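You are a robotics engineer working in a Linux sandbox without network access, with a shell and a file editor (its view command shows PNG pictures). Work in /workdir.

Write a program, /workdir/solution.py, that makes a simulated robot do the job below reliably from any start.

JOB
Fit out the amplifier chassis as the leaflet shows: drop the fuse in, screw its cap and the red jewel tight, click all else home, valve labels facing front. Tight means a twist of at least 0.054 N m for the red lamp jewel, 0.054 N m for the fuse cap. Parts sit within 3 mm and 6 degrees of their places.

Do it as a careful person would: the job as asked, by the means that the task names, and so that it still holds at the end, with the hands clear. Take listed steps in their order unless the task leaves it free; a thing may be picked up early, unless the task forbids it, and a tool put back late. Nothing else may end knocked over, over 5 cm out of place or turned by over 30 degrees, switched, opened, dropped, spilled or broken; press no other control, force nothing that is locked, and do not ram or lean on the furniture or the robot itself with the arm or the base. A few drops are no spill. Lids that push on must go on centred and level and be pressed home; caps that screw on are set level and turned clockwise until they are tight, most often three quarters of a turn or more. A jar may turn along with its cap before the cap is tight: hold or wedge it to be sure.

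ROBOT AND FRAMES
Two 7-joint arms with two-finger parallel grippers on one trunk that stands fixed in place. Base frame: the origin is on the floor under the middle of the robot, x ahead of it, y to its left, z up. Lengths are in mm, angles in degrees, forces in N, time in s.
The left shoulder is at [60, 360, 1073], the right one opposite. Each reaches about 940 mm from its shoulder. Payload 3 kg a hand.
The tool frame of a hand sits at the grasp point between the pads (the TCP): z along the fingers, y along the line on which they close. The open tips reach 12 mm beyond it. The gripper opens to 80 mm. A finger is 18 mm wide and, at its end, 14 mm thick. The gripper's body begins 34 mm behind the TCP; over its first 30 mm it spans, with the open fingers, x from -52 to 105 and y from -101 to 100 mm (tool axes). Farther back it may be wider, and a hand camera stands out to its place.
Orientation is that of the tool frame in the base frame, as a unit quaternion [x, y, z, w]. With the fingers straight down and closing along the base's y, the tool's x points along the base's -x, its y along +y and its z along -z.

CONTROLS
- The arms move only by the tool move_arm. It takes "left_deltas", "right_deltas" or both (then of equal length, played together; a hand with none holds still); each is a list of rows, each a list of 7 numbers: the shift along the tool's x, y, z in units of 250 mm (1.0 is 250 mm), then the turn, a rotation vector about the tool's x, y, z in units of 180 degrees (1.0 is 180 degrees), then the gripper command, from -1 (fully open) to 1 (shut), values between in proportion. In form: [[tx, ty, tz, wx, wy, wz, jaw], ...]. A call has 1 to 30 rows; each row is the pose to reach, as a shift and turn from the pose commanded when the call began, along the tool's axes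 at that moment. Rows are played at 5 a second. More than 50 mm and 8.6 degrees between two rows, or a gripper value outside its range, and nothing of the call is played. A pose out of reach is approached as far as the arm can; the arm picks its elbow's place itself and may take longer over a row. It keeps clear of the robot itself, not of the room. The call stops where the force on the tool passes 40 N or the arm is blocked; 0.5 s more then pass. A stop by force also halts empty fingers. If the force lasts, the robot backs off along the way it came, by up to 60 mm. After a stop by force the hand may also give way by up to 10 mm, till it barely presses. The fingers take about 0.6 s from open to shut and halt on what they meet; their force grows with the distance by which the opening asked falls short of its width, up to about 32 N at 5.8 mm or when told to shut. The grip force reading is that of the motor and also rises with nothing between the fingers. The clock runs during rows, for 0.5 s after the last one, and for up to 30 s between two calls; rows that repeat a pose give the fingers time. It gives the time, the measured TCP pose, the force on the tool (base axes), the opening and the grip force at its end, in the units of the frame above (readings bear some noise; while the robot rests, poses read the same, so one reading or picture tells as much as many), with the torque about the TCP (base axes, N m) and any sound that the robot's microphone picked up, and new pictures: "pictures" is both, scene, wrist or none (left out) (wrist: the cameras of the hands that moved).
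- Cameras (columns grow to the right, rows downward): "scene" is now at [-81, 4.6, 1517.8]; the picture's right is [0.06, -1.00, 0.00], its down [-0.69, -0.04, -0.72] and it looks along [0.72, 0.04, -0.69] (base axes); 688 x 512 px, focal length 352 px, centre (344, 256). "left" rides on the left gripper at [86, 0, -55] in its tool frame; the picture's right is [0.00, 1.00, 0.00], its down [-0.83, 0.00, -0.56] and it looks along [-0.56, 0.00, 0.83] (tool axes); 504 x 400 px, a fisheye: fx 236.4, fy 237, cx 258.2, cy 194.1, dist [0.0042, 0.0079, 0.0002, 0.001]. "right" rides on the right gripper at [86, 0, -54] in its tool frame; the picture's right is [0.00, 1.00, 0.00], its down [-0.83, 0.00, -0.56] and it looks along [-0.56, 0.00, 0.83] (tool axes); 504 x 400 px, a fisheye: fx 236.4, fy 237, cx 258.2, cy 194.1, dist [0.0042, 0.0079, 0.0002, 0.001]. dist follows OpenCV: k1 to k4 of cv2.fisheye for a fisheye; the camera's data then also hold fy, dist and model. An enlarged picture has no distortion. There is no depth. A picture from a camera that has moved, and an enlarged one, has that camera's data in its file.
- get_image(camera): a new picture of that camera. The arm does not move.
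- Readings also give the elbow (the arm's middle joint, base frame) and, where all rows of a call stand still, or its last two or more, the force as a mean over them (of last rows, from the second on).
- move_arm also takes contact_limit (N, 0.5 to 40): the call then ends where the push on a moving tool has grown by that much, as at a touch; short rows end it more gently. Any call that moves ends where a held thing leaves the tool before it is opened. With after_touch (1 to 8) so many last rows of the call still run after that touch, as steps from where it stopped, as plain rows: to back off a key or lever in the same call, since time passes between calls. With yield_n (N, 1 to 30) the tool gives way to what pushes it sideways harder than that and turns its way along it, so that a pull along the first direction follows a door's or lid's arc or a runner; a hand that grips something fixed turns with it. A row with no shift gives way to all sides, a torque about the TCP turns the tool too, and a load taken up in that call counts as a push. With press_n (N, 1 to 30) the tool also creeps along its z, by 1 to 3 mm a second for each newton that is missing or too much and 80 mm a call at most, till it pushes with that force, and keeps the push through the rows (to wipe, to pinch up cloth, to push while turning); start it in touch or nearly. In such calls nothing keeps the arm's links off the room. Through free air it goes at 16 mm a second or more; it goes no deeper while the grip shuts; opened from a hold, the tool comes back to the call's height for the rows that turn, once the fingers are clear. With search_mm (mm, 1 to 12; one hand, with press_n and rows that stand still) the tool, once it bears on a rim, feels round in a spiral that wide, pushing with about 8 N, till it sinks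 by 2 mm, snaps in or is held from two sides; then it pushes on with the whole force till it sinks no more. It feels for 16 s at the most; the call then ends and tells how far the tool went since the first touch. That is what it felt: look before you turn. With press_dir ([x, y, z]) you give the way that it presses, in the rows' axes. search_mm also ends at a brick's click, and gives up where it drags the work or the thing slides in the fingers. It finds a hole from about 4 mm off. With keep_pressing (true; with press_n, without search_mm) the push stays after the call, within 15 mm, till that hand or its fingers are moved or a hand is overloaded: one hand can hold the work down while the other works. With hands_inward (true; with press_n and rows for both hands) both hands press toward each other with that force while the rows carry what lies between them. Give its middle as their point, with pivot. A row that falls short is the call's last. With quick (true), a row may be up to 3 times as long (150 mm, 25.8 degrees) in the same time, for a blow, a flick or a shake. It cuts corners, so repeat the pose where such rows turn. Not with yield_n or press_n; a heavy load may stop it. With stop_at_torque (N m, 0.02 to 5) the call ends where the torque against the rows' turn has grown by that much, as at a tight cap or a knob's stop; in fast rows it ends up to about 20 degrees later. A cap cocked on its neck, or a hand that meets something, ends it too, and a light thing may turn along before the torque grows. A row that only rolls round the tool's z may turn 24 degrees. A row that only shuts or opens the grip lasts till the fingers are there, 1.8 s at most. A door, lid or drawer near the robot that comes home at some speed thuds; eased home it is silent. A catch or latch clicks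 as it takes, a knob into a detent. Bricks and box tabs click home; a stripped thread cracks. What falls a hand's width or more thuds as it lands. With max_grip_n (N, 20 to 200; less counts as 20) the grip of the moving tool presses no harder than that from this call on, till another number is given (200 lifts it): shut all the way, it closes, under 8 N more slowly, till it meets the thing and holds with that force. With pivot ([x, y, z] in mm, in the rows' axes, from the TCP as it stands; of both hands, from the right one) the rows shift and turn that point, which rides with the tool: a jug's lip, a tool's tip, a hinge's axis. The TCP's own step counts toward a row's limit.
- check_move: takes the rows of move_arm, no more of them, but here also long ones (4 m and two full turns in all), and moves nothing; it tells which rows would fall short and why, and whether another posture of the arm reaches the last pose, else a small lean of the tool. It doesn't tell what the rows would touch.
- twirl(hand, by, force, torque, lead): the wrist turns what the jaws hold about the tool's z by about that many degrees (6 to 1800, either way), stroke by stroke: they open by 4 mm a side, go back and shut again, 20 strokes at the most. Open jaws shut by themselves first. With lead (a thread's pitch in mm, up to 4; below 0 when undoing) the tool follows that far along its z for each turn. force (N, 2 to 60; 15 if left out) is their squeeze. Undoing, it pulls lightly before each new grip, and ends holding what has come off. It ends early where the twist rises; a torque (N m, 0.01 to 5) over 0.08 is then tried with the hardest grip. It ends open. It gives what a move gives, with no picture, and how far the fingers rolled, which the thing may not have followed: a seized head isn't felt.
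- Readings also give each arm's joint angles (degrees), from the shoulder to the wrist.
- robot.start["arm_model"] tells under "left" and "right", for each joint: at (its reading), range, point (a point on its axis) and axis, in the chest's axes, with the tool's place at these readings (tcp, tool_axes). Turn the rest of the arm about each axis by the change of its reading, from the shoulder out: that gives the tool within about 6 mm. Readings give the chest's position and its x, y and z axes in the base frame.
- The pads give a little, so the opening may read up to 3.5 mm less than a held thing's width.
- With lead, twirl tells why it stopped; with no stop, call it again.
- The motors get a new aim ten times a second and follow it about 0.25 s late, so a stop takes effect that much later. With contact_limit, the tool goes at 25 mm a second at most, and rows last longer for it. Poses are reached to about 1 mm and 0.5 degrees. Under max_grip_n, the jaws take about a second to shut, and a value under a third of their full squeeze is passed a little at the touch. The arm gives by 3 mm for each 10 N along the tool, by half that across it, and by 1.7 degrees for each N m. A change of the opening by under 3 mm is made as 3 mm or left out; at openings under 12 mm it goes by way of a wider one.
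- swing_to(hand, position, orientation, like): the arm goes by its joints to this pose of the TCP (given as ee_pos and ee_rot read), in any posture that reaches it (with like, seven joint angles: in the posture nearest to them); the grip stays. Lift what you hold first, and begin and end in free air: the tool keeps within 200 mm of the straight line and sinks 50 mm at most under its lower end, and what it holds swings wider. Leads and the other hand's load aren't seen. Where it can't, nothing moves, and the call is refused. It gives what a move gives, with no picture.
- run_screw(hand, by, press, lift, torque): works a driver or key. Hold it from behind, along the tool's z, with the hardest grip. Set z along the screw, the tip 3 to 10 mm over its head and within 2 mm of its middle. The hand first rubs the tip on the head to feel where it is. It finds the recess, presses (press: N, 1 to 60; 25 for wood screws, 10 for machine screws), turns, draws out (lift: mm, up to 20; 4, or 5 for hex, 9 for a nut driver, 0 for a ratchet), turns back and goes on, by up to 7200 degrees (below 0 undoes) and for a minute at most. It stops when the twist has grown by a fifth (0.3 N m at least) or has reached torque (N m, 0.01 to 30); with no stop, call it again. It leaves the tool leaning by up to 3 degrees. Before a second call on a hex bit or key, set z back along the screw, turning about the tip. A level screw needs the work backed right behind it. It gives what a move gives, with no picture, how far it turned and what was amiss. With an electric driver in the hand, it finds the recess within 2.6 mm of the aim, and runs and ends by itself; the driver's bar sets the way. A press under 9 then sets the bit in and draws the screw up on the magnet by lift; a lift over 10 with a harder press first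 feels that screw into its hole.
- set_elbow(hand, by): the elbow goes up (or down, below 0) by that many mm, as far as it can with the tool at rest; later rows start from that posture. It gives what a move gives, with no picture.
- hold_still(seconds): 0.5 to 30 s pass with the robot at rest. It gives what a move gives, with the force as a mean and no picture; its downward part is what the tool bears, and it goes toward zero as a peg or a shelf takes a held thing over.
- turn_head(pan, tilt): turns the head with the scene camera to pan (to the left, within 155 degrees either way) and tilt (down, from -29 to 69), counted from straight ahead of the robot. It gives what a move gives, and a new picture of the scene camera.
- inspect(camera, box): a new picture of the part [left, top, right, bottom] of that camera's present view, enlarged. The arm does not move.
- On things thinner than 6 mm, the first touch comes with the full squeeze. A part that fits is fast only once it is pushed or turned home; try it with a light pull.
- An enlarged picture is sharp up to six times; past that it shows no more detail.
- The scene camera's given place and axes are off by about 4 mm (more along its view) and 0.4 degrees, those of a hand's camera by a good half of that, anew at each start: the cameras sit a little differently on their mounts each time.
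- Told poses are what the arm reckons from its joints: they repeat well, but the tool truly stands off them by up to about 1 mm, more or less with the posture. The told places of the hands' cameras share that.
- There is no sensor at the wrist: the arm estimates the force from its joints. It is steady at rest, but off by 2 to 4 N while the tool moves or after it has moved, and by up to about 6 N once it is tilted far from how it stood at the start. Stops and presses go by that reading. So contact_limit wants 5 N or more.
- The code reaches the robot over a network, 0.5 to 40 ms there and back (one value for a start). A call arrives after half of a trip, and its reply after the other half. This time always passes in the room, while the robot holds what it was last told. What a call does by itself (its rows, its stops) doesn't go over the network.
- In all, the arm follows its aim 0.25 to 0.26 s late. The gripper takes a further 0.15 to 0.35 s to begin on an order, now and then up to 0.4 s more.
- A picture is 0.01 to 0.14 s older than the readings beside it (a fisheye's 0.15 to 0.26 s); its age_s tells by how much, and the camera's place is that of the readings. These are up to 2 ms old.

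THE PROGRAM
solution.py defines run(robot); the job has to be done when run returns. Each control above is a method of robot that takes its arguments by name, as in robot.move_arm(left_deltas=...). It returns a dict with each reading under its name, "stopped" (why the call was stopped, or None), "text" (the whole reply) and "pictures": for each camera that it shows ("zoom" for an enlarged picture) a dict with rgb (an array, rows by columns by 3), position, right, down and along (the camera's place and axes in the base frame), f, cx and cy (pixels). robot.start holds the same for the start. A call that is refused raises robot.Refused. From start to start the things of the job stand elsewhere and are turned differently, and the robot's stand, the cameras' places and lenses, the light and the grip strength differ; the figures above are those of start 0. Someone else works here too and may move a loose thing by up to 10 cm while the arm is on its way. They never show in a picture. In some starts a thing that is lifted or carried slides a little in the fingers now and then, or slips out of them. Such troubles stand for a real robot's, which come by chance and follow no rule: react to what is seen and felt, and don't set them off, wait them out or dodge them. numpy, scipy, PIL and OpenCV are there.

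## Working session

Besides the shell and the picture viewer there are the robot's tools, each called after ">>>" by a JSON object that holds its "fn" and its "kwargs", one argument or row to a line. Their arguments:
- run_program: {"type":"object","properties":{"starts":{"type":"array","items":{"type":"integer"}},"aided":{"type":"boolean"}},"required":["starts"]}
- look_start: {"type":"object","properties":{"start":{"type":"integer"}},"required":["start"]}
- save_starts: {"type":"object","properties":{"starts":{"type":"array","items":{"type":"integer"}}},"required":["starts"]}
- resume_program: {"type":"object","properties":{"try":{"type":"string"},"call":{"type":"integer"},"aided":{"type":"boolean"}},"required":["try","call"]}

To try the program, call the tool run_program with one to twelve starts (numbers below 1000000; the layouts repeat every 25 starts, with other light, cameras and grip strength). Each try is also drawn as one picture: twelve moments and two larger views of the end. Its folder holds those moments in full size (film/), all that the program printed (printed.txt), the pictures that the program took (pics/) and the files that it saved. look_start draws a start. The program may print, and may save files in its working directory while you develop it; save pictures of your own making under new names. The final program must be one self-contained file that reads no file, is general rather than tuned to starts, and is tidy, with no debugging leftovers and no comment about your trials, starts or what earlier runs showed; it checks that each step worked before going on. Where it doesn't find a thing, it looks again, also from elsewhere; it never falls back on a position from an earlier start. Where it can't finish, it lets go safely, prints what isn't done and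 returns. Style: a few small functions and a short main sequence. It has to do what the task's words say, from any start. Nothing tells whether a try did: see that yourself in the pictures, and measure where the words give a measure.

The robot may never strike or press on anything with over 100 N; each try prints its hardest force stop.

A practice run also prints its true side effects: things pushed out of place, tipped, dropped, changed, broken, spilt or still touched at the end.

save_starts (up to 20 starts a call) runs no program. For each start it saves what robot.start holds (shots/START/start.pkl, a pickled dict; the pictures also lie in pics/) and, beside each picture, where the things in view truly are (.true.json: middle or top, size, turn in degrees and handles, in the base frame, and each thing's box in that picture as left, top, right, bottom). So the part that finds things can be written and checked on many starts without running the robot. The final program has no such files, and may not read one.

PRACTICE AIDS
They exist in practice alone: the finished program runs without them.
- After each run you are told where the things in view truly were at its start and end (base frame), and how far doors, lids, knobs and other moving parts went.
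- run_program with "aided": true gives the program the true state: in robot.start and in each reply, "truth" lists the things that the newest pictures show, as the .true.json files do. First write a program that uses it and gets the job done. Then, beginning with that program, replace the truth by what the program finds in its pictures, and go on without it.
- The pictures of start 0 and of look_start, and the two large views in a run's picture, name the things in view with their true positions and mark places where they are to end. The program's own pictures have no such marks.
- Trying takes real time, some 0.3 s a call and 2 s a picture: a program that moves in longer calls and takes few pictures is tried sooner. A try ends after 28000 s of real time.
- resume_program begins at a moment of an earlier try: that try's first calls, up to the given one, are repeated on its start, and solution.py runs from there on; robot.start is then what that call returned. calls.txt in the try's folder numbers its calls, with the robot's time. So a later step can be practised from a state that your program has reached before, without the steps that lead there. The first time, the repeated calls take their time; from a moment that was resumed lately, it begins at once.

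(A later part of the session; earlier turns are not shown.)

>>> {"fn": "run_program", "kwargs": {
  "starts": [0,6,12],
  "aided": true
}}

```text
start 0: the program ran to its end; ended at 8 s after 14 calls; force stops 0; side effects: none; picture: runs/004_start0/film.png
truly, at the start (base frame, mm): small valve middle [686.0, 626.0, 776.0], turned -91.0 degrees; small valve middle [685.0, 565.0, 776.0], turned -91.0 degrees; small valve middle [683.0, 503.0, 776.0], turned -91.0 degrees; black based valve middle [771.0, 625.0, 802.0], turned -91.0 degrees; black based valve middle [770.0, 563.0, 802.0], turned -91.0 degrees; rectifier valve middle [768.0, 501.0, 808.0], turned -91.0 degrees; screening can middle [748.0, -51.0, 776.0], turned -90.0 degrees; screening can middle [748.0, -115.0, 776.0], turned -90.0 degrees; screening can middle [748.0, -179.0, 776.0], turned -90.0 degrees; blue smoothing capacitor middle [815.0, -75.0, 777.0], turned -90.0 degrees; blue smoothing capacitor middle [815.0, -155.0, 777.0], turned -90.0 degrees; amplifier knob middle [796.0, -242.0, 748.0], turned 106.0 degrees; amplifier knob middle [700.0, -93.0, 754.0], turned -90.0 degrees; red lamp jewel middle [652.0, -119.0, 758.0], turned -90.0 degrees; fuse cap middle [700.0, -145.0, 758.0], turned -90.0 degrees; chassis parts tray middle [740.0, -115.0, 749.0], turned -90.0 degrees
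truly, at the end (base frame, mm): cartridge fuse middle [665.0, -179.0, 762.0], turned -90.0 degrees; small valve middle [686.0, 626.0, 776.0], turned -91.0 degrees; small valve middle [685.0, 565.0, 776.0], turned -91.0 degrees; small valve middle [683.0, 503.0, 776.0], turned -91.0 degrees; black based valve middle [771.0, 625.0, 802.0], turned -91.0 degrees; black based valve middle [770.0, 563.0, 802.0], turned -91.0 degrees; rectifier valve middle [768.0, 501.0, 808.0], turned -91.0 degrees; screening can middle [748.0, -51.0, 776.0], turned -90.0 degrees; screening can middle [748.0, -115.0, 776.0], turned -90.0 degrees; screening can middle [748.0, -179.0, 776.0], turned -90.0 degrees; blue smoothing capacitor middle [815.0, -75.0, 777.0], turned -90.0 degrees; blue smoothing capacitor middle [815.0, -155.0, 777.0], turned -90.0 degrees; amplifier knob middle [796.0, -242.0, 748.0], turned 106.0 degrees; amplifier knob middle [700.0, -93.0, 754.0], turned -90.0 degrees; red lamp jewel middle [652.0, -119.0, 758.0], turned -90.0 degrees; fuse cap middle [700.0, -145.0, 758.0], turned -90.0 degrees
,  0.559 ]), 'along': array([ 0.559 ,  0.0011, -0.8292]), 'f': 265.0, 'cx': 247.3, 'cy': 62.8, 'age_s': 0.17, 'rgb': (504, 504, 3)} 1.12 times; it has an f, cx and cy of its own
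[{'name': 'cartridge fuse', 'centre': [665.0, -179.0, 762.0], 'size': [6.0, 6.0, 32.0], 'yaw': -90.0, 'tilt': 0, 'foot_top_z': [746.0, 778.0]}, {'name': 'small valve', 'centre': [686.0, 626.0, 776.0], 'size': [21.0, 20.0, 56.0], 'yaw': -91.0, 'tilt': 0, 'foot_top_z': [748.0, 804.0]}, {'name': 'small valve', 'centre': [685.0, 565.0, 776.0], 'size': [21.0, 20.0, 56.0], 'yaw': -91.0, 'tilt': 0, 'foot_top_z': [748.0, 804.0]}, {'name': 'small valve', 'centre': [683.0, 503.0, 776.0], 'size': [21.0, 20.0, 56.0], 'yaw': -91.0, 'tilt': 0, 'foot_top_z': [748.0, 804.0]}, {'name': 'black based valve', 'centre': [771.0, 625.0, 802.0], 'size': [33.0, 32.0, 108.0], 'yaw': -91.0, 'tilt': 0, 'foot_top_z': [748.0, 856.0]}, {'name': 'black based valve', 'centre': [770.0, 563.0, 802.0], 'size': [33.0, 32.0, 108.0], 'yaw': -91.0, 'tilt': 0, 'foot_top_z': [748.0, 856.0]}, {'name': 'rectifier valve', 'centre': [768.0, 501.0, 808.0], 'size': [44.0, 43.0, 121.0], 'yaw': -91.0, 'tilt': 0, 'foot_top_z': [748.0, 869.0]}, {'name': 'screening can', 'centre': [748.0, -51.0, 776.0], 'size': [29.0, 29.0, 60.0], 'yaw': -90.0, 'tilt': 0, 'foot_top_z': [746.0, 806.0]}, {'name': 'screening can', 'centre': [748.0, -115.0, 776.0], 'size': [29.0, 29.0, 60.0], 'yaw': -90.0, 'tilt': 0, 'foot_top_z': [746.0, 806.0]}, {'name': 'screening can', 'centre': [748.0, -179.0, 776.0], 'size': [29.0, 29.0, 60.0], 'yaw': -90.0, 'tilt': 0, 'foot_top_z': [746.0, 806.0]}, {'name': 'blue smoothing capacitor', 'centre': [815.0, -75.0, 777.0], 'size': [35.0, 35.0, 63.0], 'yaw': -90.0, 'tilt': 0, 'foot_top_z': [746.0, 809.0]}, {'name': 'blue smoothing capacitor', 'centre': [815.0, -155.0, 777.0], 'size': [35.0, 35.0, 63.0], 'yaw': -90.0, 'tilt': 0, 'foot_top_z': [746.0, 809.0]}, {'name': 'amplifier knob', 'centre': [796.0, -242.0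, 748.0], 'size': [27.0, 27.0, 17.0], 'yaw': 106.0, 'tilt': 0, 'foot_top_z': [740.0, 757.0]}, {'name': 'amplifier knob', 'centre': [700.0, -93.0, 754.0], 'size': [27.0, 27.0, 17.0], 'yaw': -90.0, 'tilt': 0, 'foot_top_z': [746.0, 763.0]}, {'name': 'red lamp jewel', 'centre': [652.0, -119.0, 758.0], 'size': [23.0, 23.0, 24.0], 'yaw': -90.0, 'tilt': 0, 'foot_top_z': [746.0, 769.0]}, {'name': 'fuse cap', 'centre': [700.0, -145.0, 758.0], 'size': [21.0, 21.0, 24.0], 'yaw': -90.0, 'tilt': 0, 'foot_top_z': [746.0, 770.0]}]

start 6: the program ran to its end; ended at 7 s after 14 calls; force stops 0; side effects: none; picture: runs/004_start6/film.png
truly, at the start (base frame, mm): small valve middle [646.0, 627.0, 776.0], turned -90.0 degrees; small valve middle [646.0, 565.0, 776.0], turned -90.0 degrees; small valve middle [646.0, 503.0, 776.0], turned -90.0 degrees; black based valve middle [731.0, 626.0, 802.0], turned -90.0 degrees; black based valve middle [731.0, 564.0, 802.0], turned -90.0 degrees; rectifier valve middle [731.0, 502.0, 808.0], turned -90.0 degrees; screening can middle [698.0, -51.0, 776.0], turned -90.0 degrees; screening can middle [905.0, -119.0, 755.0], turned 98.0 degrees; screening can middle [698.0, -179.0, 776.0], turned -90.0 degrees; blue smoothing capacitor middle [765.0, -75.0, 777.0], turned -90.0 degrees; blue smoothing capacitor middle [765.0, -155.0, 777.0], turned -90.0 degrees; amplifier knob middle [605.0, -47.0, 754.0], turned -90.0 degrees; amplifier knob middle [650.0, -93.0, 754.0], turned -90.0 degrees; red lamp jewel middle [602.0, -119.0, 758.0], turned -90.0 degrees; fuse cap middle [650.0, -145.0, 758.0], turned -90.0 degrees; chassis parts tray middle [690.0, -115.0, 749.0], turned -90.0 degrees
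truly, at the end (base frame, mm): cartridge fuse middle [615.0, -179.0, 762.0], turned -90.0 degrees; small valve middle [646.0, 627.0, 776.0], turned -90.0 degrees; small valve middle [646.0, 565.0, 776.0], turned -90.0 degrees; small valve middle [646.0, 503.0, 776.0], turned -90.0 degrees; black based valve middle [731.0, 626.0, 802.0], turned -90.0 degrees; black based valve middle [731.0, 564.0, 802.0], turned -90.0 degrees; rectifier valve middle [731.0, 502.0, 808.0], turned -90.0 degrees; screening can middle [698.0, -51.0, 776.0], turned -90.0 degrees; screening can middle [905.0, -119.0, 755.0], turned 98.0 degrees; screening can middle [698.0, -179.0, 776.0], turned -90.0 degrees; blue smoothing capacitor middle [765.0, -75.0, 777.0], turned -90.0 degrees; blue smoothing capacitor middle [765.0, -155.0, 777.0], turned -90.0 degrees; amplifier knob middle [605.0, -47.0, 754.0], turned -90.0 degrees; amplifier knob middle [650.0, -93.0, 754.0], turned -90.0 degrees; red lamp jewel middle [602.0, -119.0, 758.0], turned -90.0 degrees; fuse cap middle [650.0, -145.0, 758.0], turned -90.0 degrees
5.601e-01]), 'along': array([ 0.5601,  0.0034, -0.8284]), 'f': 265.0, 'cx': 247.3, 'cy': 62.8, 'age_s': 0.212, 'rgb': (504, 504, 3)} 1.12 times; it has an f, cx and cy of its own
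[{'name': 'cartridge fuse', 'centre': [615.0, -179.0, 762.0], 'size': [6.0, 6.0, 32.0], 'yaw': -90.0, 'tilt': 0, 'foot_top_z': [746.0, 778.0]}, {'name': 'small valve', 'centre': [646.0, 627.0, 776.0], 'size': [21.0, 20.0, 56.0], 'yaw': -90.0, 'tilt': 0, 'foot_top_z': [748.0, 804.0]}, {'name': 'small valve', 'centre': [646.0, 565.0, 776.0], 'size': [21.0, 20.0, 56.0], 'yaw': -90.0, 'tilt': 0, 'foot_top_z': [748.0, 804.0]}, {'name': 'small valve', 'centre': [646.0, 503.0, 776.0], 'size': [21.0, 20.0, 56.0], 'yaw': -90.0, 'tilt': 0, 'foot_top_z': [748.0, 804.0]}, {'name': 'black based valve', 'centre': [731.0, 626.0, 802.0], 'size': [33.0, 32.0, 108.0], 'yaw': -90.0, 'tilt': 0, 'foot_top_z': [748.0, 856.0]}, {'name': 'black based valve', 'centre': [731.0, 564.0, 802.0], 'size': [33.0, 32.0, 108.0], 'yaw': -90.0, 'tilt': 0, 'foot_top_z': [748.0, 856.0]}, {'name': 'rectifier valve', 'centre': [731.0, 502.0, 808.0], 'size': [44.0, 43.0, 121.0], 'yaw': -90.0, 'tilt': 0, 'foot_top_z': [748.0, 869.0]}, {'name': 'screening can', 'centre': [698.0, -51.0, 776.0], 'size': [29.0, 29.0, 60.0], 'yaw': -90.0, 'tilt': 0, 'foot_top_z': [746.0, 806.0]}, {'name': 'screening can', 'centre': [905.0, -119.0, 755.0], 'size': [29.0, 29.0, 60.0], 'yaw': 98.0, 'tilt': 90, 'foot_top_z': [740.0, 769.0]}, {'name': 'screening can', 'centre': [698.0, -179.0, 776.0], 'size': [29.0, 29.0, 60.0], 'yaw': -90.0, 'tilt': 0, 'foot_top_z': [746.0, 806.0]}, {'name': 'blue smoothing capacitor', 'centre': [765.0, -75.0, 777.0], 'size': [35.0, 35.0, 63.0], 'yaw': -90.0, 'tilt': 0, 'foot_top_z': [746.0, 809.0]}, {'name': 'blue smoothing capacitor', 'centre': [765.0, -155.0, 777.0], 'size': [35.0, 35.0, 63.0], 'yaw': -90.0, 'tilt': 0, 'foot_top_z': [746.0, 809.0]}, {'name': 'amplifier knob', 'centre': [605.0, -47.0,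 754.0], 'size': [27.0, 27.0, 17.0], 'yaw': -90.0, 'tilt': 0, 'foot_top_z': [746.0, 763.0]}, {'name': 'amplifier knob', 'centre': [650.0, -93.0, 754.0], 'size': [27.0, 27.0, 17.0], 'yaw': -90.0, 'tilt': 0, 'foot_top_z': [746.0, 763.0]}, {'name': 'red lamp jewel', 'centre': [602.0, -119.0, 758.0], 'size': [23.0, 23.0, 24.0], 'yaw': -90.0, 'tilt': 0, 'foot_top_z': [746.0, 769.0]}, {'name': 'fuse cap', 'centre': [650.0, -145.0, 758.0], 'size': [21.0, 21.0, 24.0], 'yaw': -90.0, 'tilt': 0, 'foot_top_z': [746.0, 770.0]}]

start 12: the program ran to its end; ended at 7 s after 14 calls; force stops 0; side effects: none; picture: runs/004_start12/film.png
truly, at the start (base frame, mm): small valve middle [647.0, 632.0, 776.0], turned -93.0 degrees; small valve middle [644.0, 570.0, 776.0], turned -93.0 degrees; small valve middle [641.0, 508.0, 776.0], turned -93.0 degrees; black based valve middle [732.0, 628.0, 802.0], turned -93.0 degrees; black based valve middle [729.0, 566.0, 802.0], turned -93.0 degrees; rectifier valve middle [726.0, 504.0, 808.0], turned -93.0 degrees; screening can middle [701.0, -65.0, 776.0], turned -88.0 degrees; screening can middle [703.0, -129.0, 776.0], turned -88.0 degrees; screening can middle [562.0, -222.0, 755.0], turned -82.0 degrees; blue smoothing capacitor middle [769.0, -87.0, 777.0], turned -88.0 degrees; blue smoothing capacitor middle [772.0, -167.0, 777.0], turned -88.0 degrees; amplifier knob middle [555.0, -85.0, 748.0], turned 25.0 degrees; amplifier knob middle [654.0, -109.0, 754.0], turned -88.0 degrees; red lamp jewel middle [607.0, -137.0, 758.0], turned -88.0 degrees; fuse cap middle [656.0, -161.0, 758.0], turned -88.0 degrees; chassis parts tray middle [695.0, -130.0, 749.0], turned -88.0 degrees
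truly, at the end (base frame, mm): cartridge fuse middle [623.0, -196.0, 762.0], turned -88.0 degrees; small valve middle [647.0, 632.0, 776.0], turned -93.0 degrees; small valve middle [644.0, 570.0, 776.0], turned -93.0 degrees; small valve middle [641.0, 508.0, 776.0], turned -93.0 degrees; black based valve middle [732.0, 628.0, 802.0], turned -93.0 degrees; black based valve middle [729.0, 566.0, 802.0], turned -93.0 degrees; rectifier valve middle [726.0, 504.0, 808.0], turned -93.0 degrees; screening can middle [701.0, -65.0, 776.0], turned -88.0 degrees; screening can middle [703.0, -129.0, 776.0], turned -88.0 degrees; screening can middle [562.0, -222.0, 755.0], turned -82.0 degrees; blue smoothing capacitor middle [769.0, -87.0, 777.0], turned -88.0 degrees; blue smoothing capacitor middle [772.0, -167.0, 777.0], turned -88.0 degrees; amplifier knob middle [555.0, -85.0, 748.0], turned 25.0 degrees; amplifier knob middle [654.0, -109.0, 754.0], turned -88.0 degrees; red lamp jewel middle [607.0, -137.0, 758.0], turned -88.0 degrees; fuse cap middle [656.0, -161.0, 758.0], turned -88.0 degrees
, 0.5605]), 'along': array([ 0.5605,  0.0056, -0.8281]), 'f': 265.0, 'cx': 247.3, 'cy': 62.8, 'age_s': 0.173, 'rgb': (504, 504, 3)} 1.12 times; it has an f, cx and cy of its own
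[{'name': 'cartridge fuse', 'centre': [623.0, -196.0, 762.0], 'size': [6.0, 6.0, 32.0], 'yaw': -88.0, 'tilt': 0, 'foot_top_z': [746.0, 778.0]}, {'name': 'small valve', 'centre': [647.0, 632.0, 776.0], 'size': [21.0, 20.0, 56.0], 'yaw': -93.0, 'tilt': 0, 'foot_top_z': [748.0, 804.0]}, {'name': 'small valve', 'centre': [644.0, 570.0, 776.0], 'size': [21.0, 20.0, 56.0], 'yaw': -93.0, 'tilt': 0, 'foot_top_z': [748.0, 804.0]}, {'name': 'small valve', 'centre': [641.0, 508.0, 776.0], 'size': [21.0, 20.0, 56.0], 'yaw': -93.0, 'tilt': 0, 'foot_top_z': [748.0, 804.0]}, {'name': 'black based valve', 'centre': [732.0, 628.0, 802.0], 'size': [33.0, 32.0, 108.0], 'yaw': -93.0, 'tilt': 0, 'foot_top_z': [748.0, 856.0]}, {'name': 'black based valve', 'centre': [729.0, 566.0, 802.0], 'size': [33.0, 32.0, 108.0], 'yaw': -93.0, 'tilt': 0, 'foot_top_z': [748.0, 856.0]}, {'name': 'rectifier valve', 'centre': [726.0, 504.0, 808.0], 'size': [44.0, 43.0, 121.0], 'yaw': -93.0, 'tilt': 0, 'foot_top_z': [748.0, 869.0]}, {'name': 'screening can', 'centre': [701.0, -65.0, 776.0], 'size': [29.0, 29.0, 60.0], 'yaw': -88.0, 'tilt': 0, 'foot_top_z': [746.0, 806.0]}, {'name': 'screening can', 'centre': [703.0, -129.0, 776.0], 'size': [29.0, 29.0, 60.0], 'yaw': -88.0, 'tilt': 0, 'foot_top_z': [746.0, 806.0]}, {'name': 'screening can', 'centre': [562.0, -222.0, 755.0], 'size': [29.0, 29.0, 60.0], 'yaw': -82.0, 'tilt': 90, 'foot_top_z': [740.0, 769.0]}, {'name': 'blue smoothing capacitor', 'centre': [769.0, -87.0, 777.0], 'size': [35.0, 35.0, 63.0], 'yaw': -88.0, 'tilt': 0, 'foot_top_z': [746.0, 809.0]}, {'name': 'blue smoothing capacitor', 'centre': [772.0, -167.0, 777.0], 'size': [35.0, 35.0, 63.0], 'yaw': -88.0, 'tilt': 0, 'foot_top_z': [746.0, 809.0]}, {'name': 'amplifier knob', 'centre': [555.0, -85.0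, 748.0], 'size': [27.0, 27.0, 17.0], 'yaw': 25.0, 'tilt': 0, 'foot_top_z': [740.0, 757.0]}, {'name': 'amplifier knob', 'centre': [654.0, -109.0, 754.0], 'size': [27.0, 27.0, 17.0], 'yaw': -88.0, 'tilt': 0, 'foot_top_z': [746.0, 763.0]}, {'name': 'red lamp jewel', 'centre': [607.0, -137.0, 758.0], 'size': [23.0, 23.0, 24.0], 'yaw': -88.0, 'tilt': 0, 'foot_top_z': [746.0, 769.0]}, {'name': 'fuse cap', 'centre': [656.0, -161.0, 758.0], 'size': [21.0, 21.0, 24.0], 'yaw': -88.0, 'tilt': 0, 'foot_top_z': [746.0, 770.0]}]
```

```bash
cd /workdir; cat > dev/m.py <<'E'
import sys,glob,numpy as np,cv2
# usage: m.py out cols files...
out,cols=sys.argv[1],int(sys.argv[2])
fs=sys.argv[3:]
ims=[cv2.imread(f) for f in fs]
H=max(i.shape[0] for i in ims);W=max(i.shape[1] for i in ims)
rows=-(-len(ims)//cols)
M=np.zeros((rows*H,cols*W,3),np.uint8)
for k,(f,i) in enumerate(zip(fs,ims)):
    i=i.copy();cv2.putText(i,f.replace('runs/','').replace('/pics/',' ')[-30:],(4,14),0,.45,(0,255,255),1)
    M[k//cols*H:k//cols*H+i.shape[0],k%cols*W:k%cols*W+i.shape[1]]=i
if M.shape[1]>2000:
    s=2000/M.shape[1];M=cv2.resize(M,None,fx=s,fy=s,interpolation=cv2.INTER_AREA)
cv2.imwrite(out,M)
E
ls runs/004_start0/pics/*.png; python3 dev/m.py dev/a.png 3 runs/004_start{0,6,12}/pics/00{4,5,6}_zoom.png;  python3 dev/m.py dev/b.png 3 runs/004_start{6,12}/pics/00{7,8}_zoom.png runs/004_start0/pics/01*.png
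```

```text
runs/004_start0/pics/000_left.png
runs/004_start0/pics/000_right.png
runs/004_start0/pics/000_scene.png
runs/004_start0/pics/003_scene.png
runs/004_start0/pics/004_zoom.png
runs/004_start0/pics/005_zoom.png
runs/004_start0/pics/006_zoom.png
runs/004_start0/pics/007_zoom.png
runs/004_start0/pics/008_zoom.png
runs/004_start0/pics/010_left.png
runs/004_start0/pics/011_zoom.png
runs/004_start0/pics/012_zoom.png
runs/004_start0/pics/013_zoom.png
runs/004_start0/pics/014_zoom.png
```

View /workdir/dev/a.png

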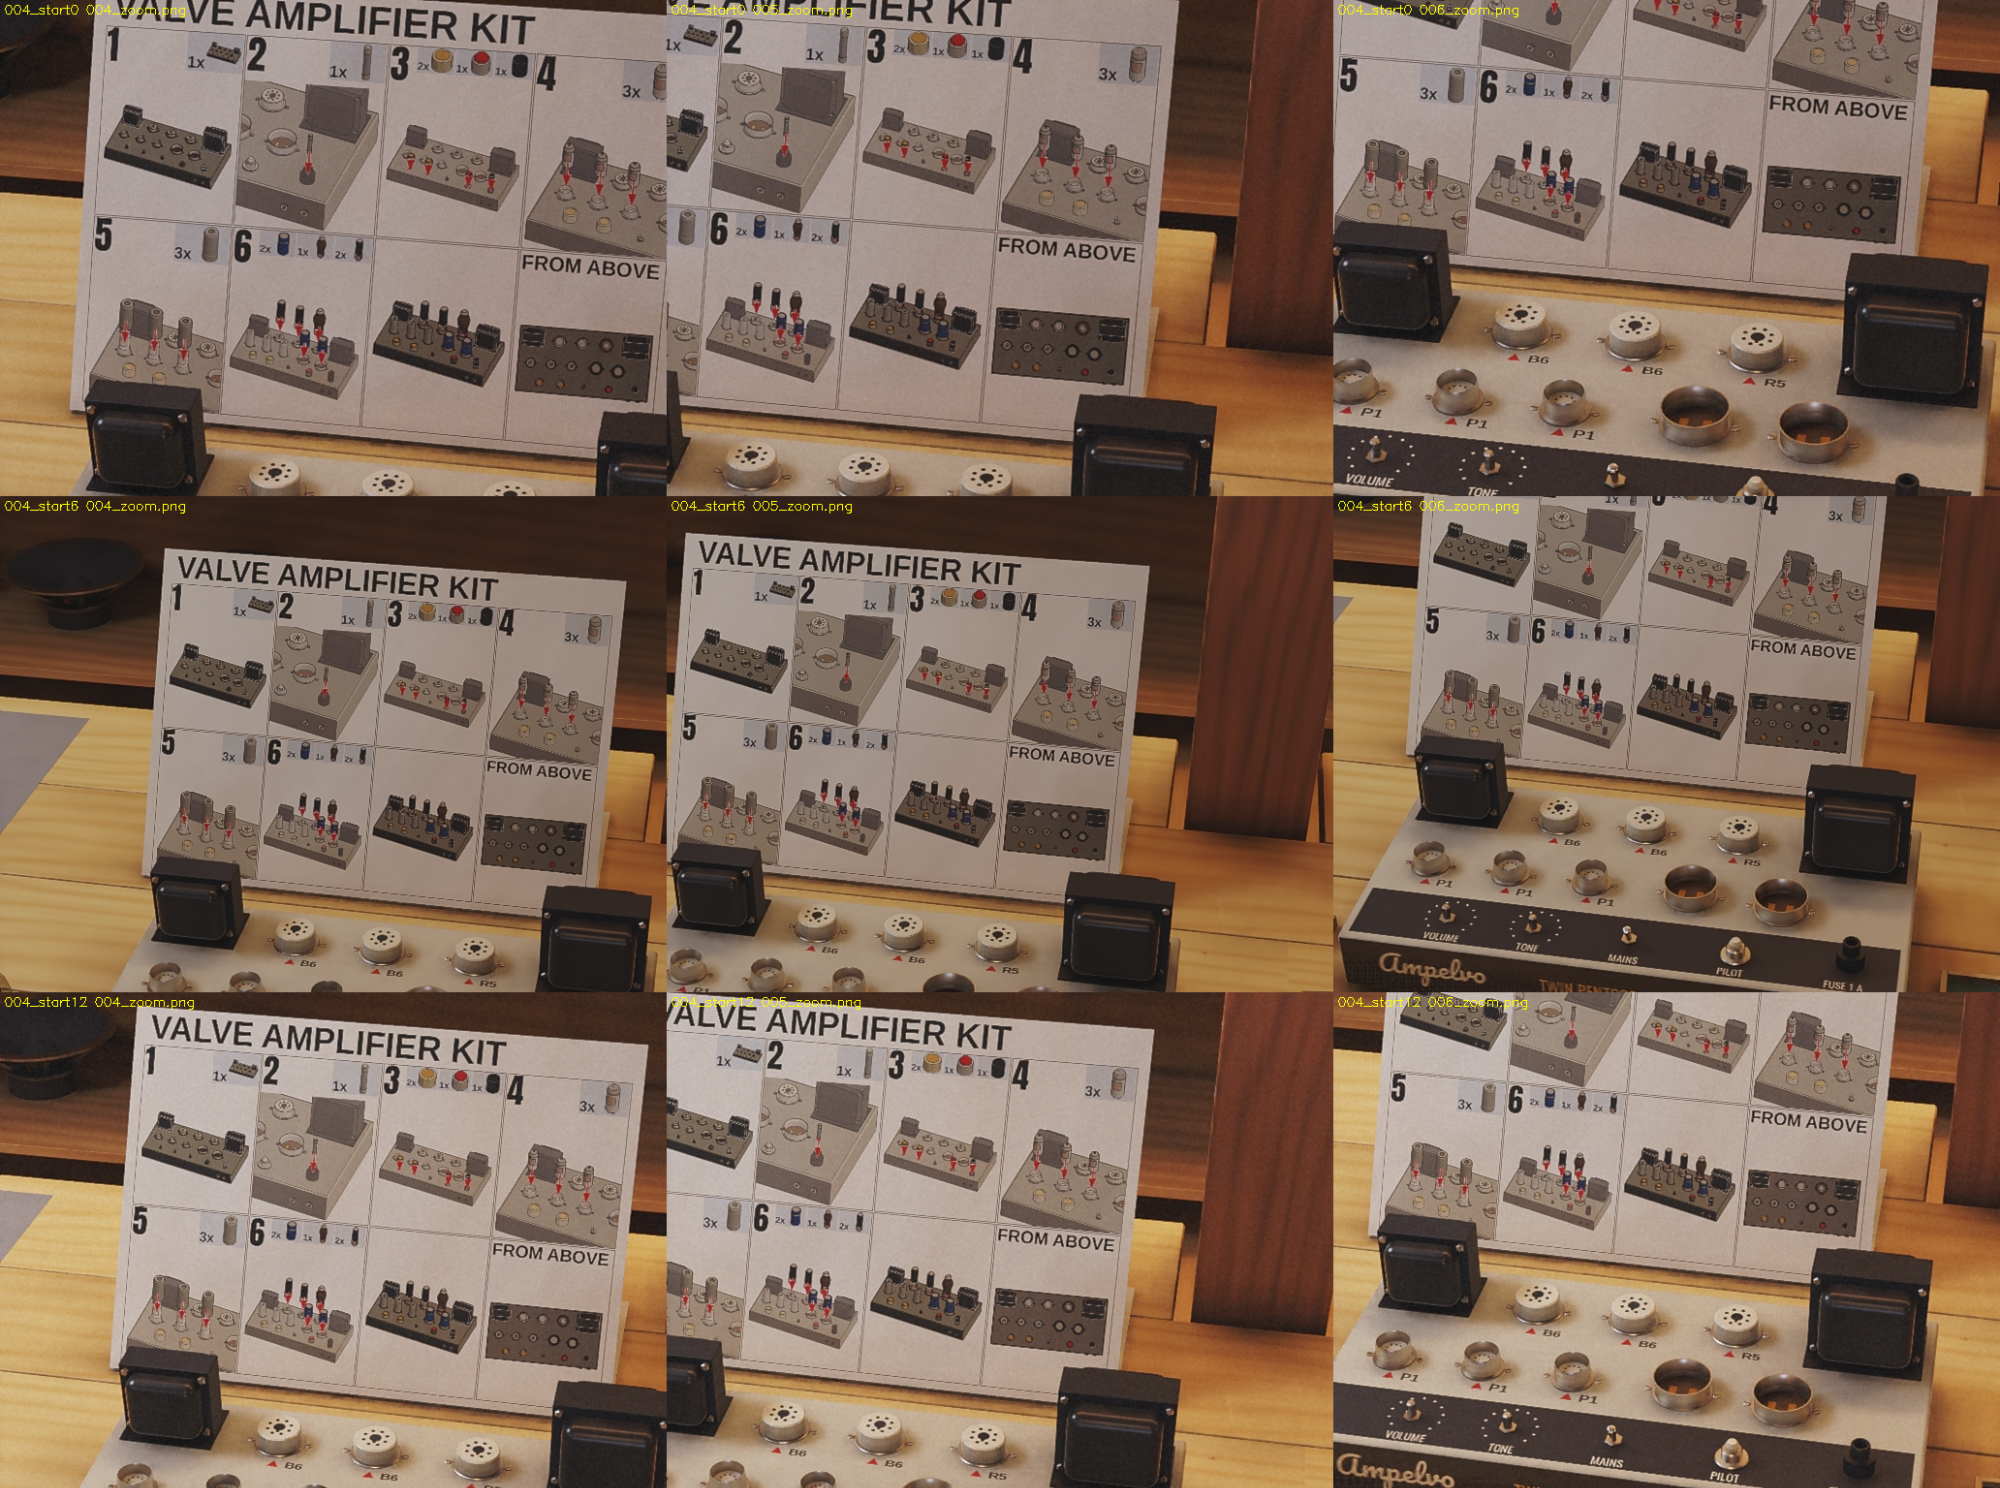

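View /workdir/dev/b.png

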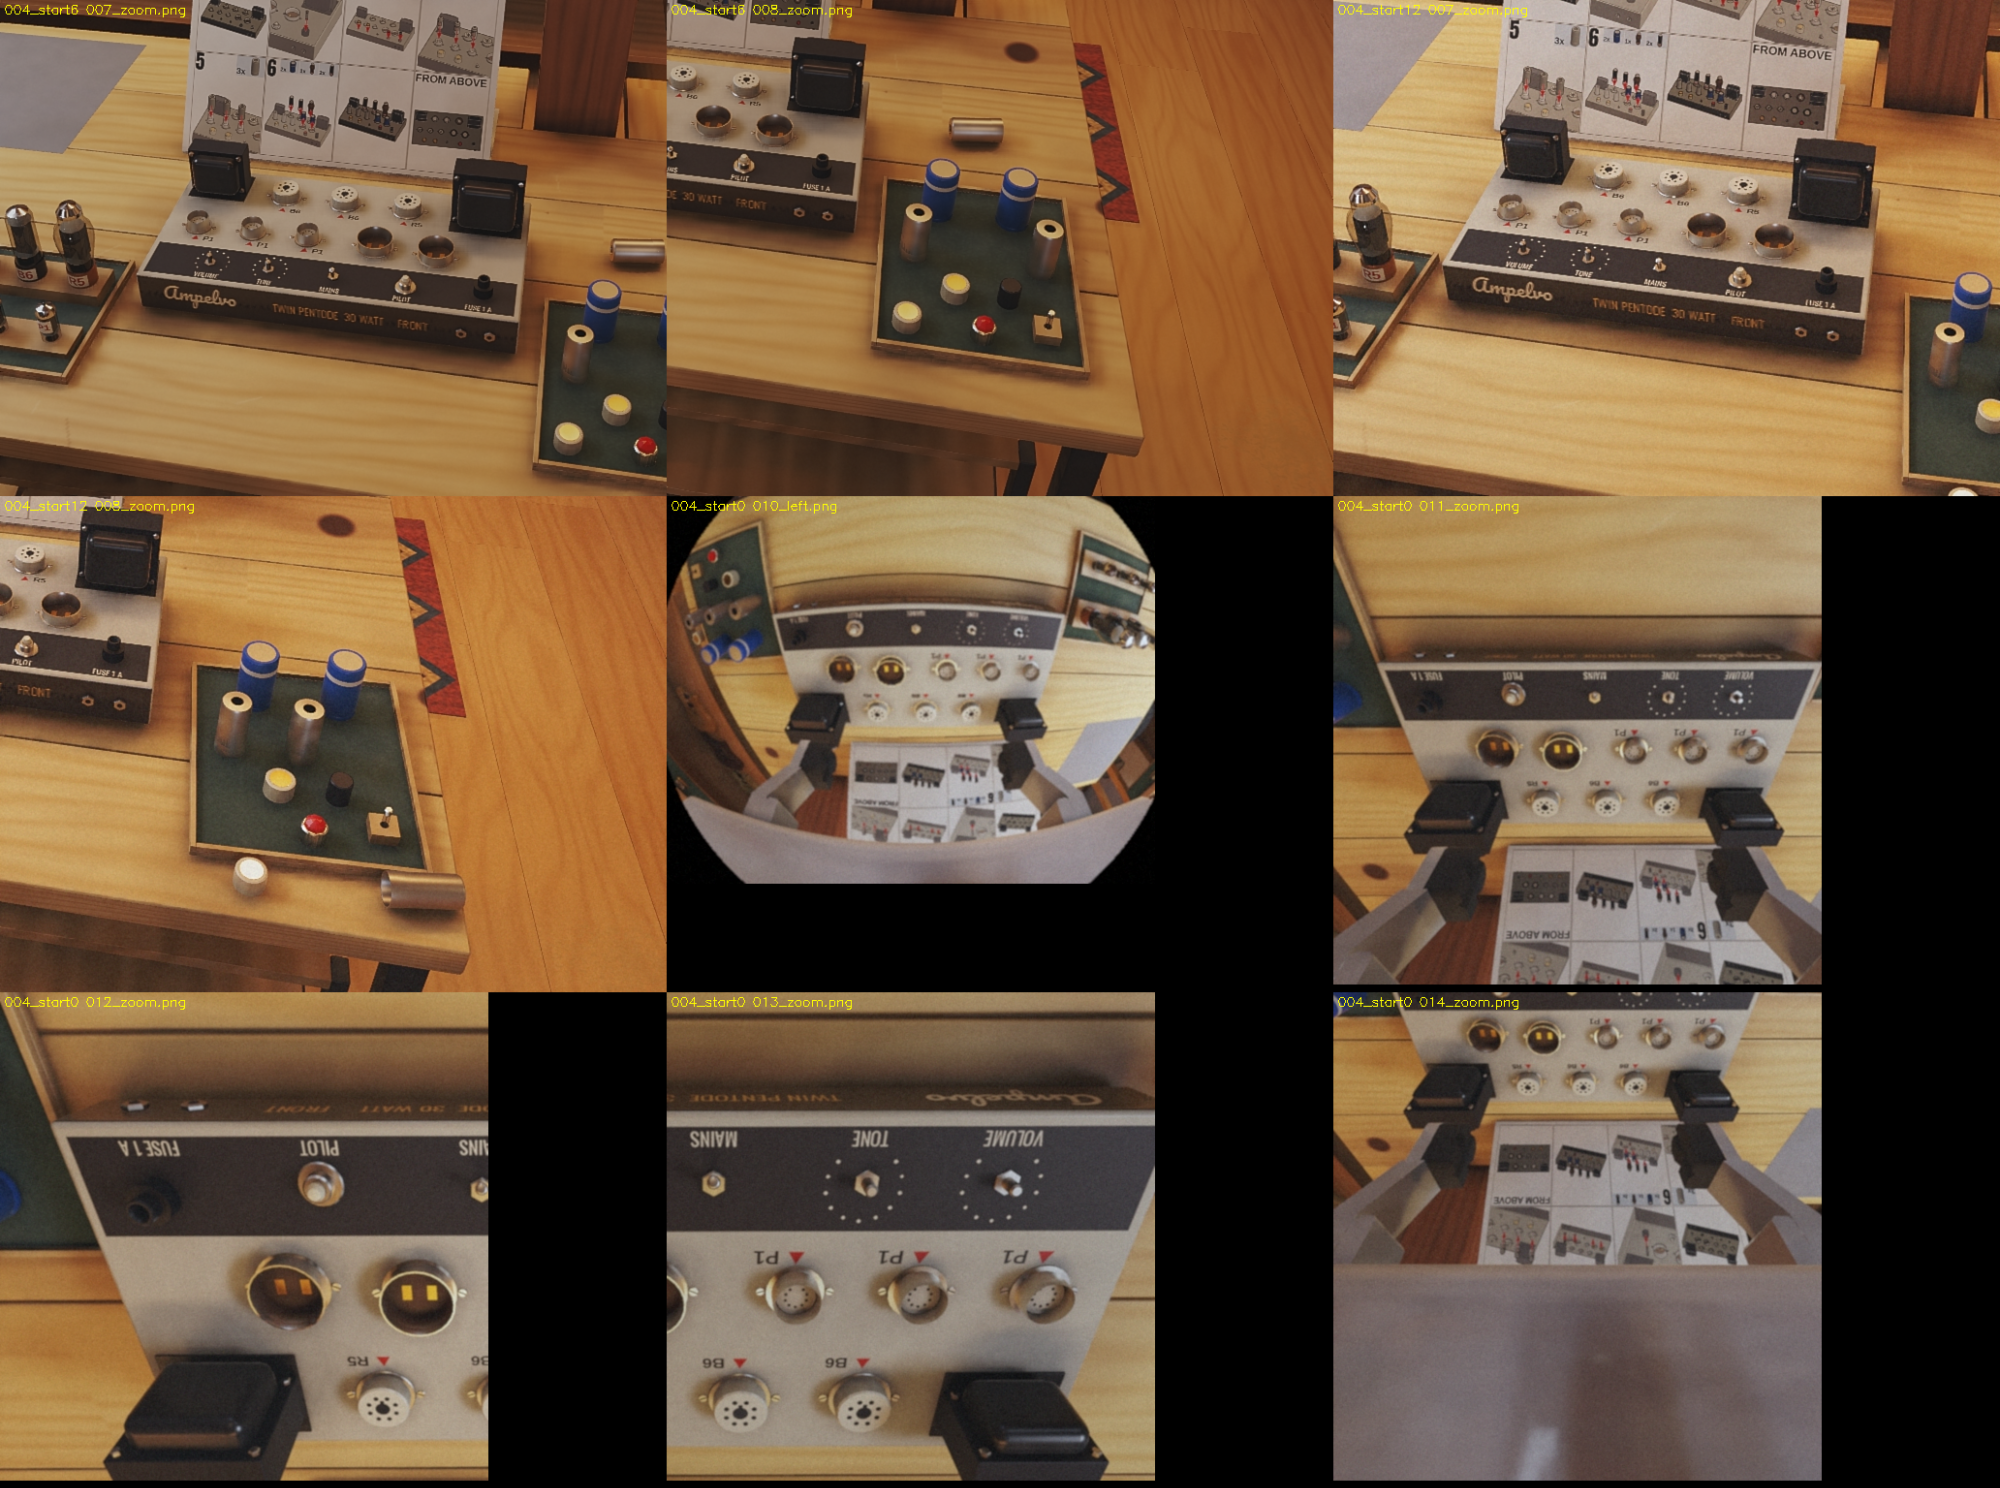

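>>> {"fn": "look_start", "kwargs": {
  "start": 12
}}

```text
time_s: 0.0
left_ee_pos: [455.1, 251.6, 1098.6]
left_ee_rot: [0.0, 1.0, 0.0, 0.0]
left_wrist_force: [0.0, 0.0, 0.0]
left_wrist_torque: [0.0, 0.0, 0.0]
left_opening: 80.0
left_grip_force: 0.1
left_joint angles: [5.9, -25.7, 8.6, 140.5, 4.1, 65.0, 11.9]
left_elbow: [-4.1, 354.1, 1393.0]
right_ee_pos: [542.5, -141.7, 1064.4]
right_ee_rot: [0.0, 1.0, 0.0, 0.0]
right_wrist_force: [0.0, 0.0, 0.0]
right_wrist_torque: [0.0, 0.0, 0.0]
right_opening: 80.0
right_grip_force: 0.1
right_joint angles: [19.1, -2.6, 5.1, 122.7, 0.3, 59.9, 24.1]
right_elbow: [121.0, -331.1, 1392.1]
chest position: [0.0, -0.0, 1072.9]
chest axes: [[1.0, 0.0, 0.0], [0.0, 1.0, 0.0], [0.0, 0.0, 1.0]]
head pan, tilt: [5.4, 35.3]
pictures: runs/005_start12/pics/000_scene.png, runs/005_start12/pics/000_right.png, runs/005_start12/pics/000_left.png
```

View /workdir/runs/005_start12/pics/000_scene.png

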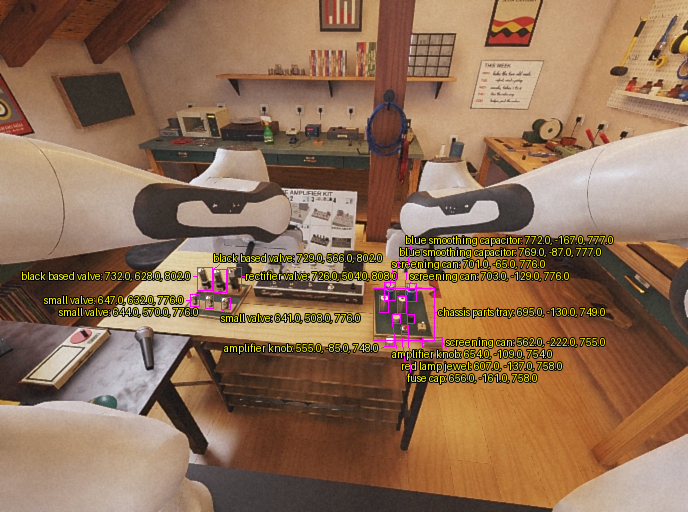

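```bash
cd /workdir; cat runs/004_start0/printed.txt | head -c 3000
```

```text
{'position': array([ 694.8,  216.3, 1075.9]), 'right': array([0.0015, 1.    , 0.0029]), 'down': array([ 0.8289, -0.0029,  0.5594]), 'along': array([ 0.5594,  0.0015, -0.8289]), 'f': 299.7, 'cx': 270.7, 'cy': 280.7, 'age_s': 0.187, 'rgb': (504, 504, 3)} 1.27 times; it has an f, cx and cy of its own
{'position': array([ 694.6,  216.2, 1075.7]), 'right': array([0.0015, 1.    , 0.0027]), 'down': array([ 0.829 , -0.0028,  0.5593]), 'along': array([ 0.5593,  0.0013, -0.829 ]), 'f': 593.9, 'cx': 499.0, 'cy': 349.6, 'age_s': 0.173, 'rgb': (504, 504, 3)} 2.51 times; it has an f, cx and cy of its own
{'position': array([ 694.6,  216.2, 1075.5]), 'right': array([0.0015, 1.    , 0.0027]), 'down': array([ 0.829 , -0.0028,  0.5592]), 'along': array([ 0.5592,  0.0013, -0.829 ]), 'f': 624.2, 'cx': 50.5, 'cy': 350.5, 'age_s': 0.183, 'rgb': (504, 504, 3)} 2.64 times; it has an f, cx and cy of its own
{'position': array([ 694.4,  216.1, 1075.1]), 'right': array([0.0013, 1.    , 0.0023]), 'down': array([ 0.8292, -0.0024,  0.559 ]), 'along': array([ 0.559 ,  0.0011, -0.8292]), 'f': 265.0, 'cx': 247.3, 'cy': 62.8, 'age_s': 0.17, 'rgb': (504, 504, 3)} 1.12 times; it has an f, cx and cy of its own
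[{'name': 'cartridge fuse', 'centre': [665.0, -179.0, 762.0], 'size': [6.0, 6.0, 32.0], 'yaw': -90.0, 'tilt': 0, 'foot_top_z': [746.0, 778.0]}, {'name': 'small valve', 'centre': [686.0, 626.0, 776.0], 'size': [21.0, 20.0, 56.0], 'yaw': -91.0, 'tilt': 0, 'foot_top_z': [748.0, 804.0]}, {'name': 'small valve', 'centre': [685.0, 565.0, 776.0], 'size': [21.0, 20.0, 56.0], 'yaw': -91.0, 'tilt': 0, 'foot_top_z': [748.0, 804.0]}, {'name': 'small valve', 'centre': [683.0, 503.0, 776.0], 'size': [21.0, 20.0, 56.0], 'yaw': -91.0, 'tilt': 0, 'foot_top_z': [748.0, 804.0]}, {'name': 'black based valve', 'centre': [771.0, 625.0, 802.0], 'size': [33.0, 32.0, 108.0], 'yaw': -91.0, 'tilt': 0, 'foot_top_z': [748.0, 856.0]}, {'name': 'black based valve', 'centre': [770.0, 563.0, 802.0], 'size': [33.0, 32.0, 108.0], 'yaw': -91.0, 'tilt': 0, 'foot_top_z': [748.0, 856.0]}, {'name': 'rectifier valve', 'centre': [768.0, 501.0, 808.0], 'size': [44.0, 43.0, 121.0], 'yaw': -91.0, 'tilt': 0, 'foot_top_z': [748.0, 869.0]}, {'name': 'screening can', 'centre': [748.0, -51.0, 776.0], 'size': [29.0, 29.0, 60.0], 'yaw': -90.0, 'tilt': 0, 'foot_top_z': [746.0, 806.0]}, {'name': 'screening can', 'centre': [748.0, -115.0, 776.0], 'size': [29.0, 29.0, 60.0], 'yaw': -90.0, 'tilt': 0, 'foot_top_z': [746.0, 806.0]}, {'name': 'screening can', 'centre': [748.0, -179.0, 776.0], 'size': [29.0, 29.0, 60.0], 'yaw': -90.0, 'tilt': 0, 'foot_top_z': [746.0, 806.0]}, {'name': 'blue smoothing capacitor', 'centre': [815.0, -75.0, 777.0], 'size': [35.0, 35.0, 63.0], 'yaw': -90.0, 'tilt': 0, 'foot_top_z': [746.0, 809.0]}, {'name': 'blue smoothing capacitor', 'centre': [815.0, -155.0, 777.0], 'size': [35.0, 35.0, 63.0], 'yaw': -90.0, 'tilt': 0, 'foot_top_z': [746.0, 809.0]}, {'name': 'amplifier knob', 'centre': [796.0, -242.0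, 748.0
```

```bash
cd /workdir; cat > dev/explore1.py <<'E'
import numpy as np, pickle
from scipy.spatial.transform import Rotation as Ro
def proj(p,X):
    d=np.array(X,float)-p['position']
    x,y,z=d@p['right'],d@p['down'],d@p['along']
    if p.get('model')=='fisheye':
        r=np.hypot(x,y);t=np.arctan2(r,z);k=p['dist']
        td=t*(1+k[0]*t**2+k[1]*t**4+k[2]*t**6+k[3]*t**8)
        return np.array([p['cx']+p['f']*td*x/r,p['cy']+p['fy']*td*y/r])
    return np.array([p['cx']+p['f']*x/z,p['cy']+p['f']*y/z])
def ori(yaw,tilt):
    return Ro.from_euler('z',yaw,degrees=True)*Ro.from_euler('y',-tilt,degrees=True)*Ro.from_quat([0,1,0,0])
LOG=[]
def run(robot):
    T=robot.start['truth']
    rect=[t for t in T if t['name']=='rectifier valve'][0]['centre']
    cap=[t for t in T if t['name']=='fuse cap'][0]['centre']
    c=np.array([rect[0]+90,(rect[1]+cap[1])/2+40,790])
    r=robot.swing_to(hand='right',position=[450,-400,1080],orientation=[0,1,0,0])
    def view(hand,target,dist,yaw,tilt,spots,w=110):
        R=ori(yaw,tilt)
        p=np.array(target)-R.apply([-.56*dist,0,.83*dist])-R.apply([86,0,-55])
        print('view',p.round(),yaw,tilt)
        try: r=robot.swing_to(hand=hand,position=p.tolist(),orientation=R.as_quat().tolist())
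        except robot.Refused as e:
            print('refused',e);return
        r=robot.hold_still(seconds=1)
        g=robot.get_image(camera=hand)
        pic=g['pictures'][hand]
        LOG.append((hand,{k:v for k,v in r.items() if k!='pictures'},pic))
        for X in spots:
            u,v=proj(pic,X)
            z=robot.inspect(camera=hand,box=[int(max(0,u-w/2)),int(max(0,v-w/2)),int(min(504,u+w/2)),int(min(400,v+w/2))])
            LOG.append((hand,{k:v for k,v in r.items() if k!='pictures'},z['pictures']['zoom']))
    S=[c+[0,120,0],c,c+[0,-120,0]]
    view('left',c+[60,0,0],300,0,0,S,170)
    view('left',c+[40,0,0],300,-50,0,S,170)
    view('left',c+[40,0,0],300,50,0,S,170)
    view('left',c,300,0,25,S,170)
    view('left',c+[0,0,0],330,-25,35,S,150)
    view('left',c+[60,100,0],230,0,0,[c+[-50,100,0],c+[0,100,0],c+[50,60,0]],110)
    view('left',c+[60,-100,0],230,-20,0,[c+[-50,-100,0],c+[0,-100,0],c+[50,-40,0]],110)
    pickle.dump(LOG,open('log.pkl','wb'))
    print(r['text'])
E
cp dev/explore1.py solution.py
```

```text
(no output)
```

>>> {"fn": "run_program", "kwargs": {
  "starts": [7],
  "aided": true
}}

```text
start 7: the program ran to its end; ended at 27 s after 38 calls; force stops 0; side effects: none; picture: runs/006_start7/film.png
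truly, at the start (base frame, mm): small valve middle [638.0, 635.0, 776.0], turned -86.0 degrees; small valve middle [643.0, 573.0, 776.0], turned -86.0 degrees; small valve middle [648.0, 511.0, 776.0], turned -86.0 degrees; black based valve middle [723.0, 641.0, 802.0], turned -86.0 degrees; black based valve middle [728.0, 579.0, 802.0], turned -86.0 degrees; rectifier valve middle [732.0, 517.0, 808.0], turned -86.0 degrees; screening can middle [702.0, -61.0, 776.0], turned -90.0 degrees; screening can middle [701.0, -125.0, 776.0], turned -90.0 degrees; screening can middle [701.0, -189.0, 776.0], turned -90.0 degrees; blue smoothing capacitor middle [769.0, -85.0, 777.0], turned -90.0 degrees; blue smoothing capacitor middle [768.0, -165.0, 777.0], turned -90.0 degrees; amplifier knob middle [609.0, -56.0, 754.0], turned -90.0 degrees; amplifier knob middle [654.0, -103.0, 754.0], turned -90.0 degrees; red lamp jewel middle [605.0, -128.0, 758.0], turned -90.0 degrees; fuse cap middle [653.0, -155.0, 758.0], turned -90.0 degrees; chassis parts tray middle [693.0, -125.0, 749.0], turned -90.0 degrees
truly, at the end (base frame, mm): small valve middle [643.0, 573.0, 776.0], turned -86.0 degrees; small valve middle [648.0, 511.0, 776.0], turned -86.0 degrees; black based valve middle [723.0, 641.0, 802.0], turned -86.0 degrees; black based valve middle [728.0, 579.0, 802.0], turned -86.0 degrees; rectifier valve middle [732.0, 517.0, 808.0], turned -86.0 degrees; screening can middle [702.0, -61.0, 776.0], turned -90.0 degrees; screening can middle [701.0, -125.0, 776.0], turned -90.0 degrees; screening can middle [701.0, -189.0, 776.0], turned -90.0 degrees; blue smoothing capacitor middle [769.0, -85.0, 777.0], turned -90.0 degrees; blue smoothing capacitor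 middle [768.0, -165.0, 777.0], turned -90.0 degrees; amplifier knob middle [609.0, -56.0, 754.0], turned -90.0 degrees; amplifier knob middle [654.0, -103.0, 754.0], turned -90.0 degrees; red lamp jewel middle [605.0, -128.0, 758.0], turned -90.0 degrees; fuse cap middle [653.0, -155.0, 758.0], turned -90.0 degrees; amplifier chassis middle [820.0, 220.0, 803.0], turned -90.0 degrees; amplifier leaflet middle [1120.0, 280.0, 873.0], turned -90.0 degrees
view [800. 221. 984.] 0 0
view [809. 284. 984.] -50 0
view [809. 158. 984.] 50 0
view [666. 221. 931.] 0 25
view [635. 308. 913.] -25 35
view [839. 321. 926.] 0 0
view [842. 136. 926.] -20 0
refused it found no way there; nothing moved
time_s: 1.4
left_ee_pos: [503.0, 290.8, 1010.9]
left_ee_rot: [0.0, 1.0, 0.0, 0.0]
left_wrist_force: [-0.5, -0.2, 0.6]
left_wrist_torque: [-0.04, -0.06, 0.09]
left_opening: 80.1
left_grip_force: 0.0
left_joint angles: [4.0, -12.6, 4.8, 142.2, 1.4, 50.4, 7.8]
left_elbow: [71.0, 352.1, 1399.0]
right_ee_pos: [449.8, -400.5, 1079.6]
right_ee_rot: [0.002, 1.0, 0.0, 0.001]
right_wrist_force: [0.4, 1.6, -0.8]
right_wrist_torque: [-0.34, -0.02, -0.11]
right_opening: 80.1
right_grip_force: 0.1
right_joint angles: [14.9, -29.6, -19.1, 145.2, -10.4, 63.3, 3.1]
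right_elbow: [-17.9, -409.1, 1385.9]
chest position: [0.1, 0.1, 1072.9]
chest axes: [[1.0, -0.0003, 0.0], [0.0003, 1.0, 0.0], [0.0, 0.0, 1.0]]
head pan, tilt: [10.4, 43.1]
```

```bash
cd /workdir; ls runs/006_start7; grep -h -o '"name": "amplifier \(chassis\|leaflet\)[^}]*' -r runs/*/pics/*.json | head; python3 dev/m.py dev/a.png 4 $(ls runs/006_start7/pics/*.png | grep -v 000_ | head -12);  python3 dev/m.py dev/b.png 4 $(ls runs/006_start7/pics/*.png | grep -v 000_ | tail -12)
```

```text
calls.txt
film
film.png
log.pkl
pics
printed.txt
solution.py
```

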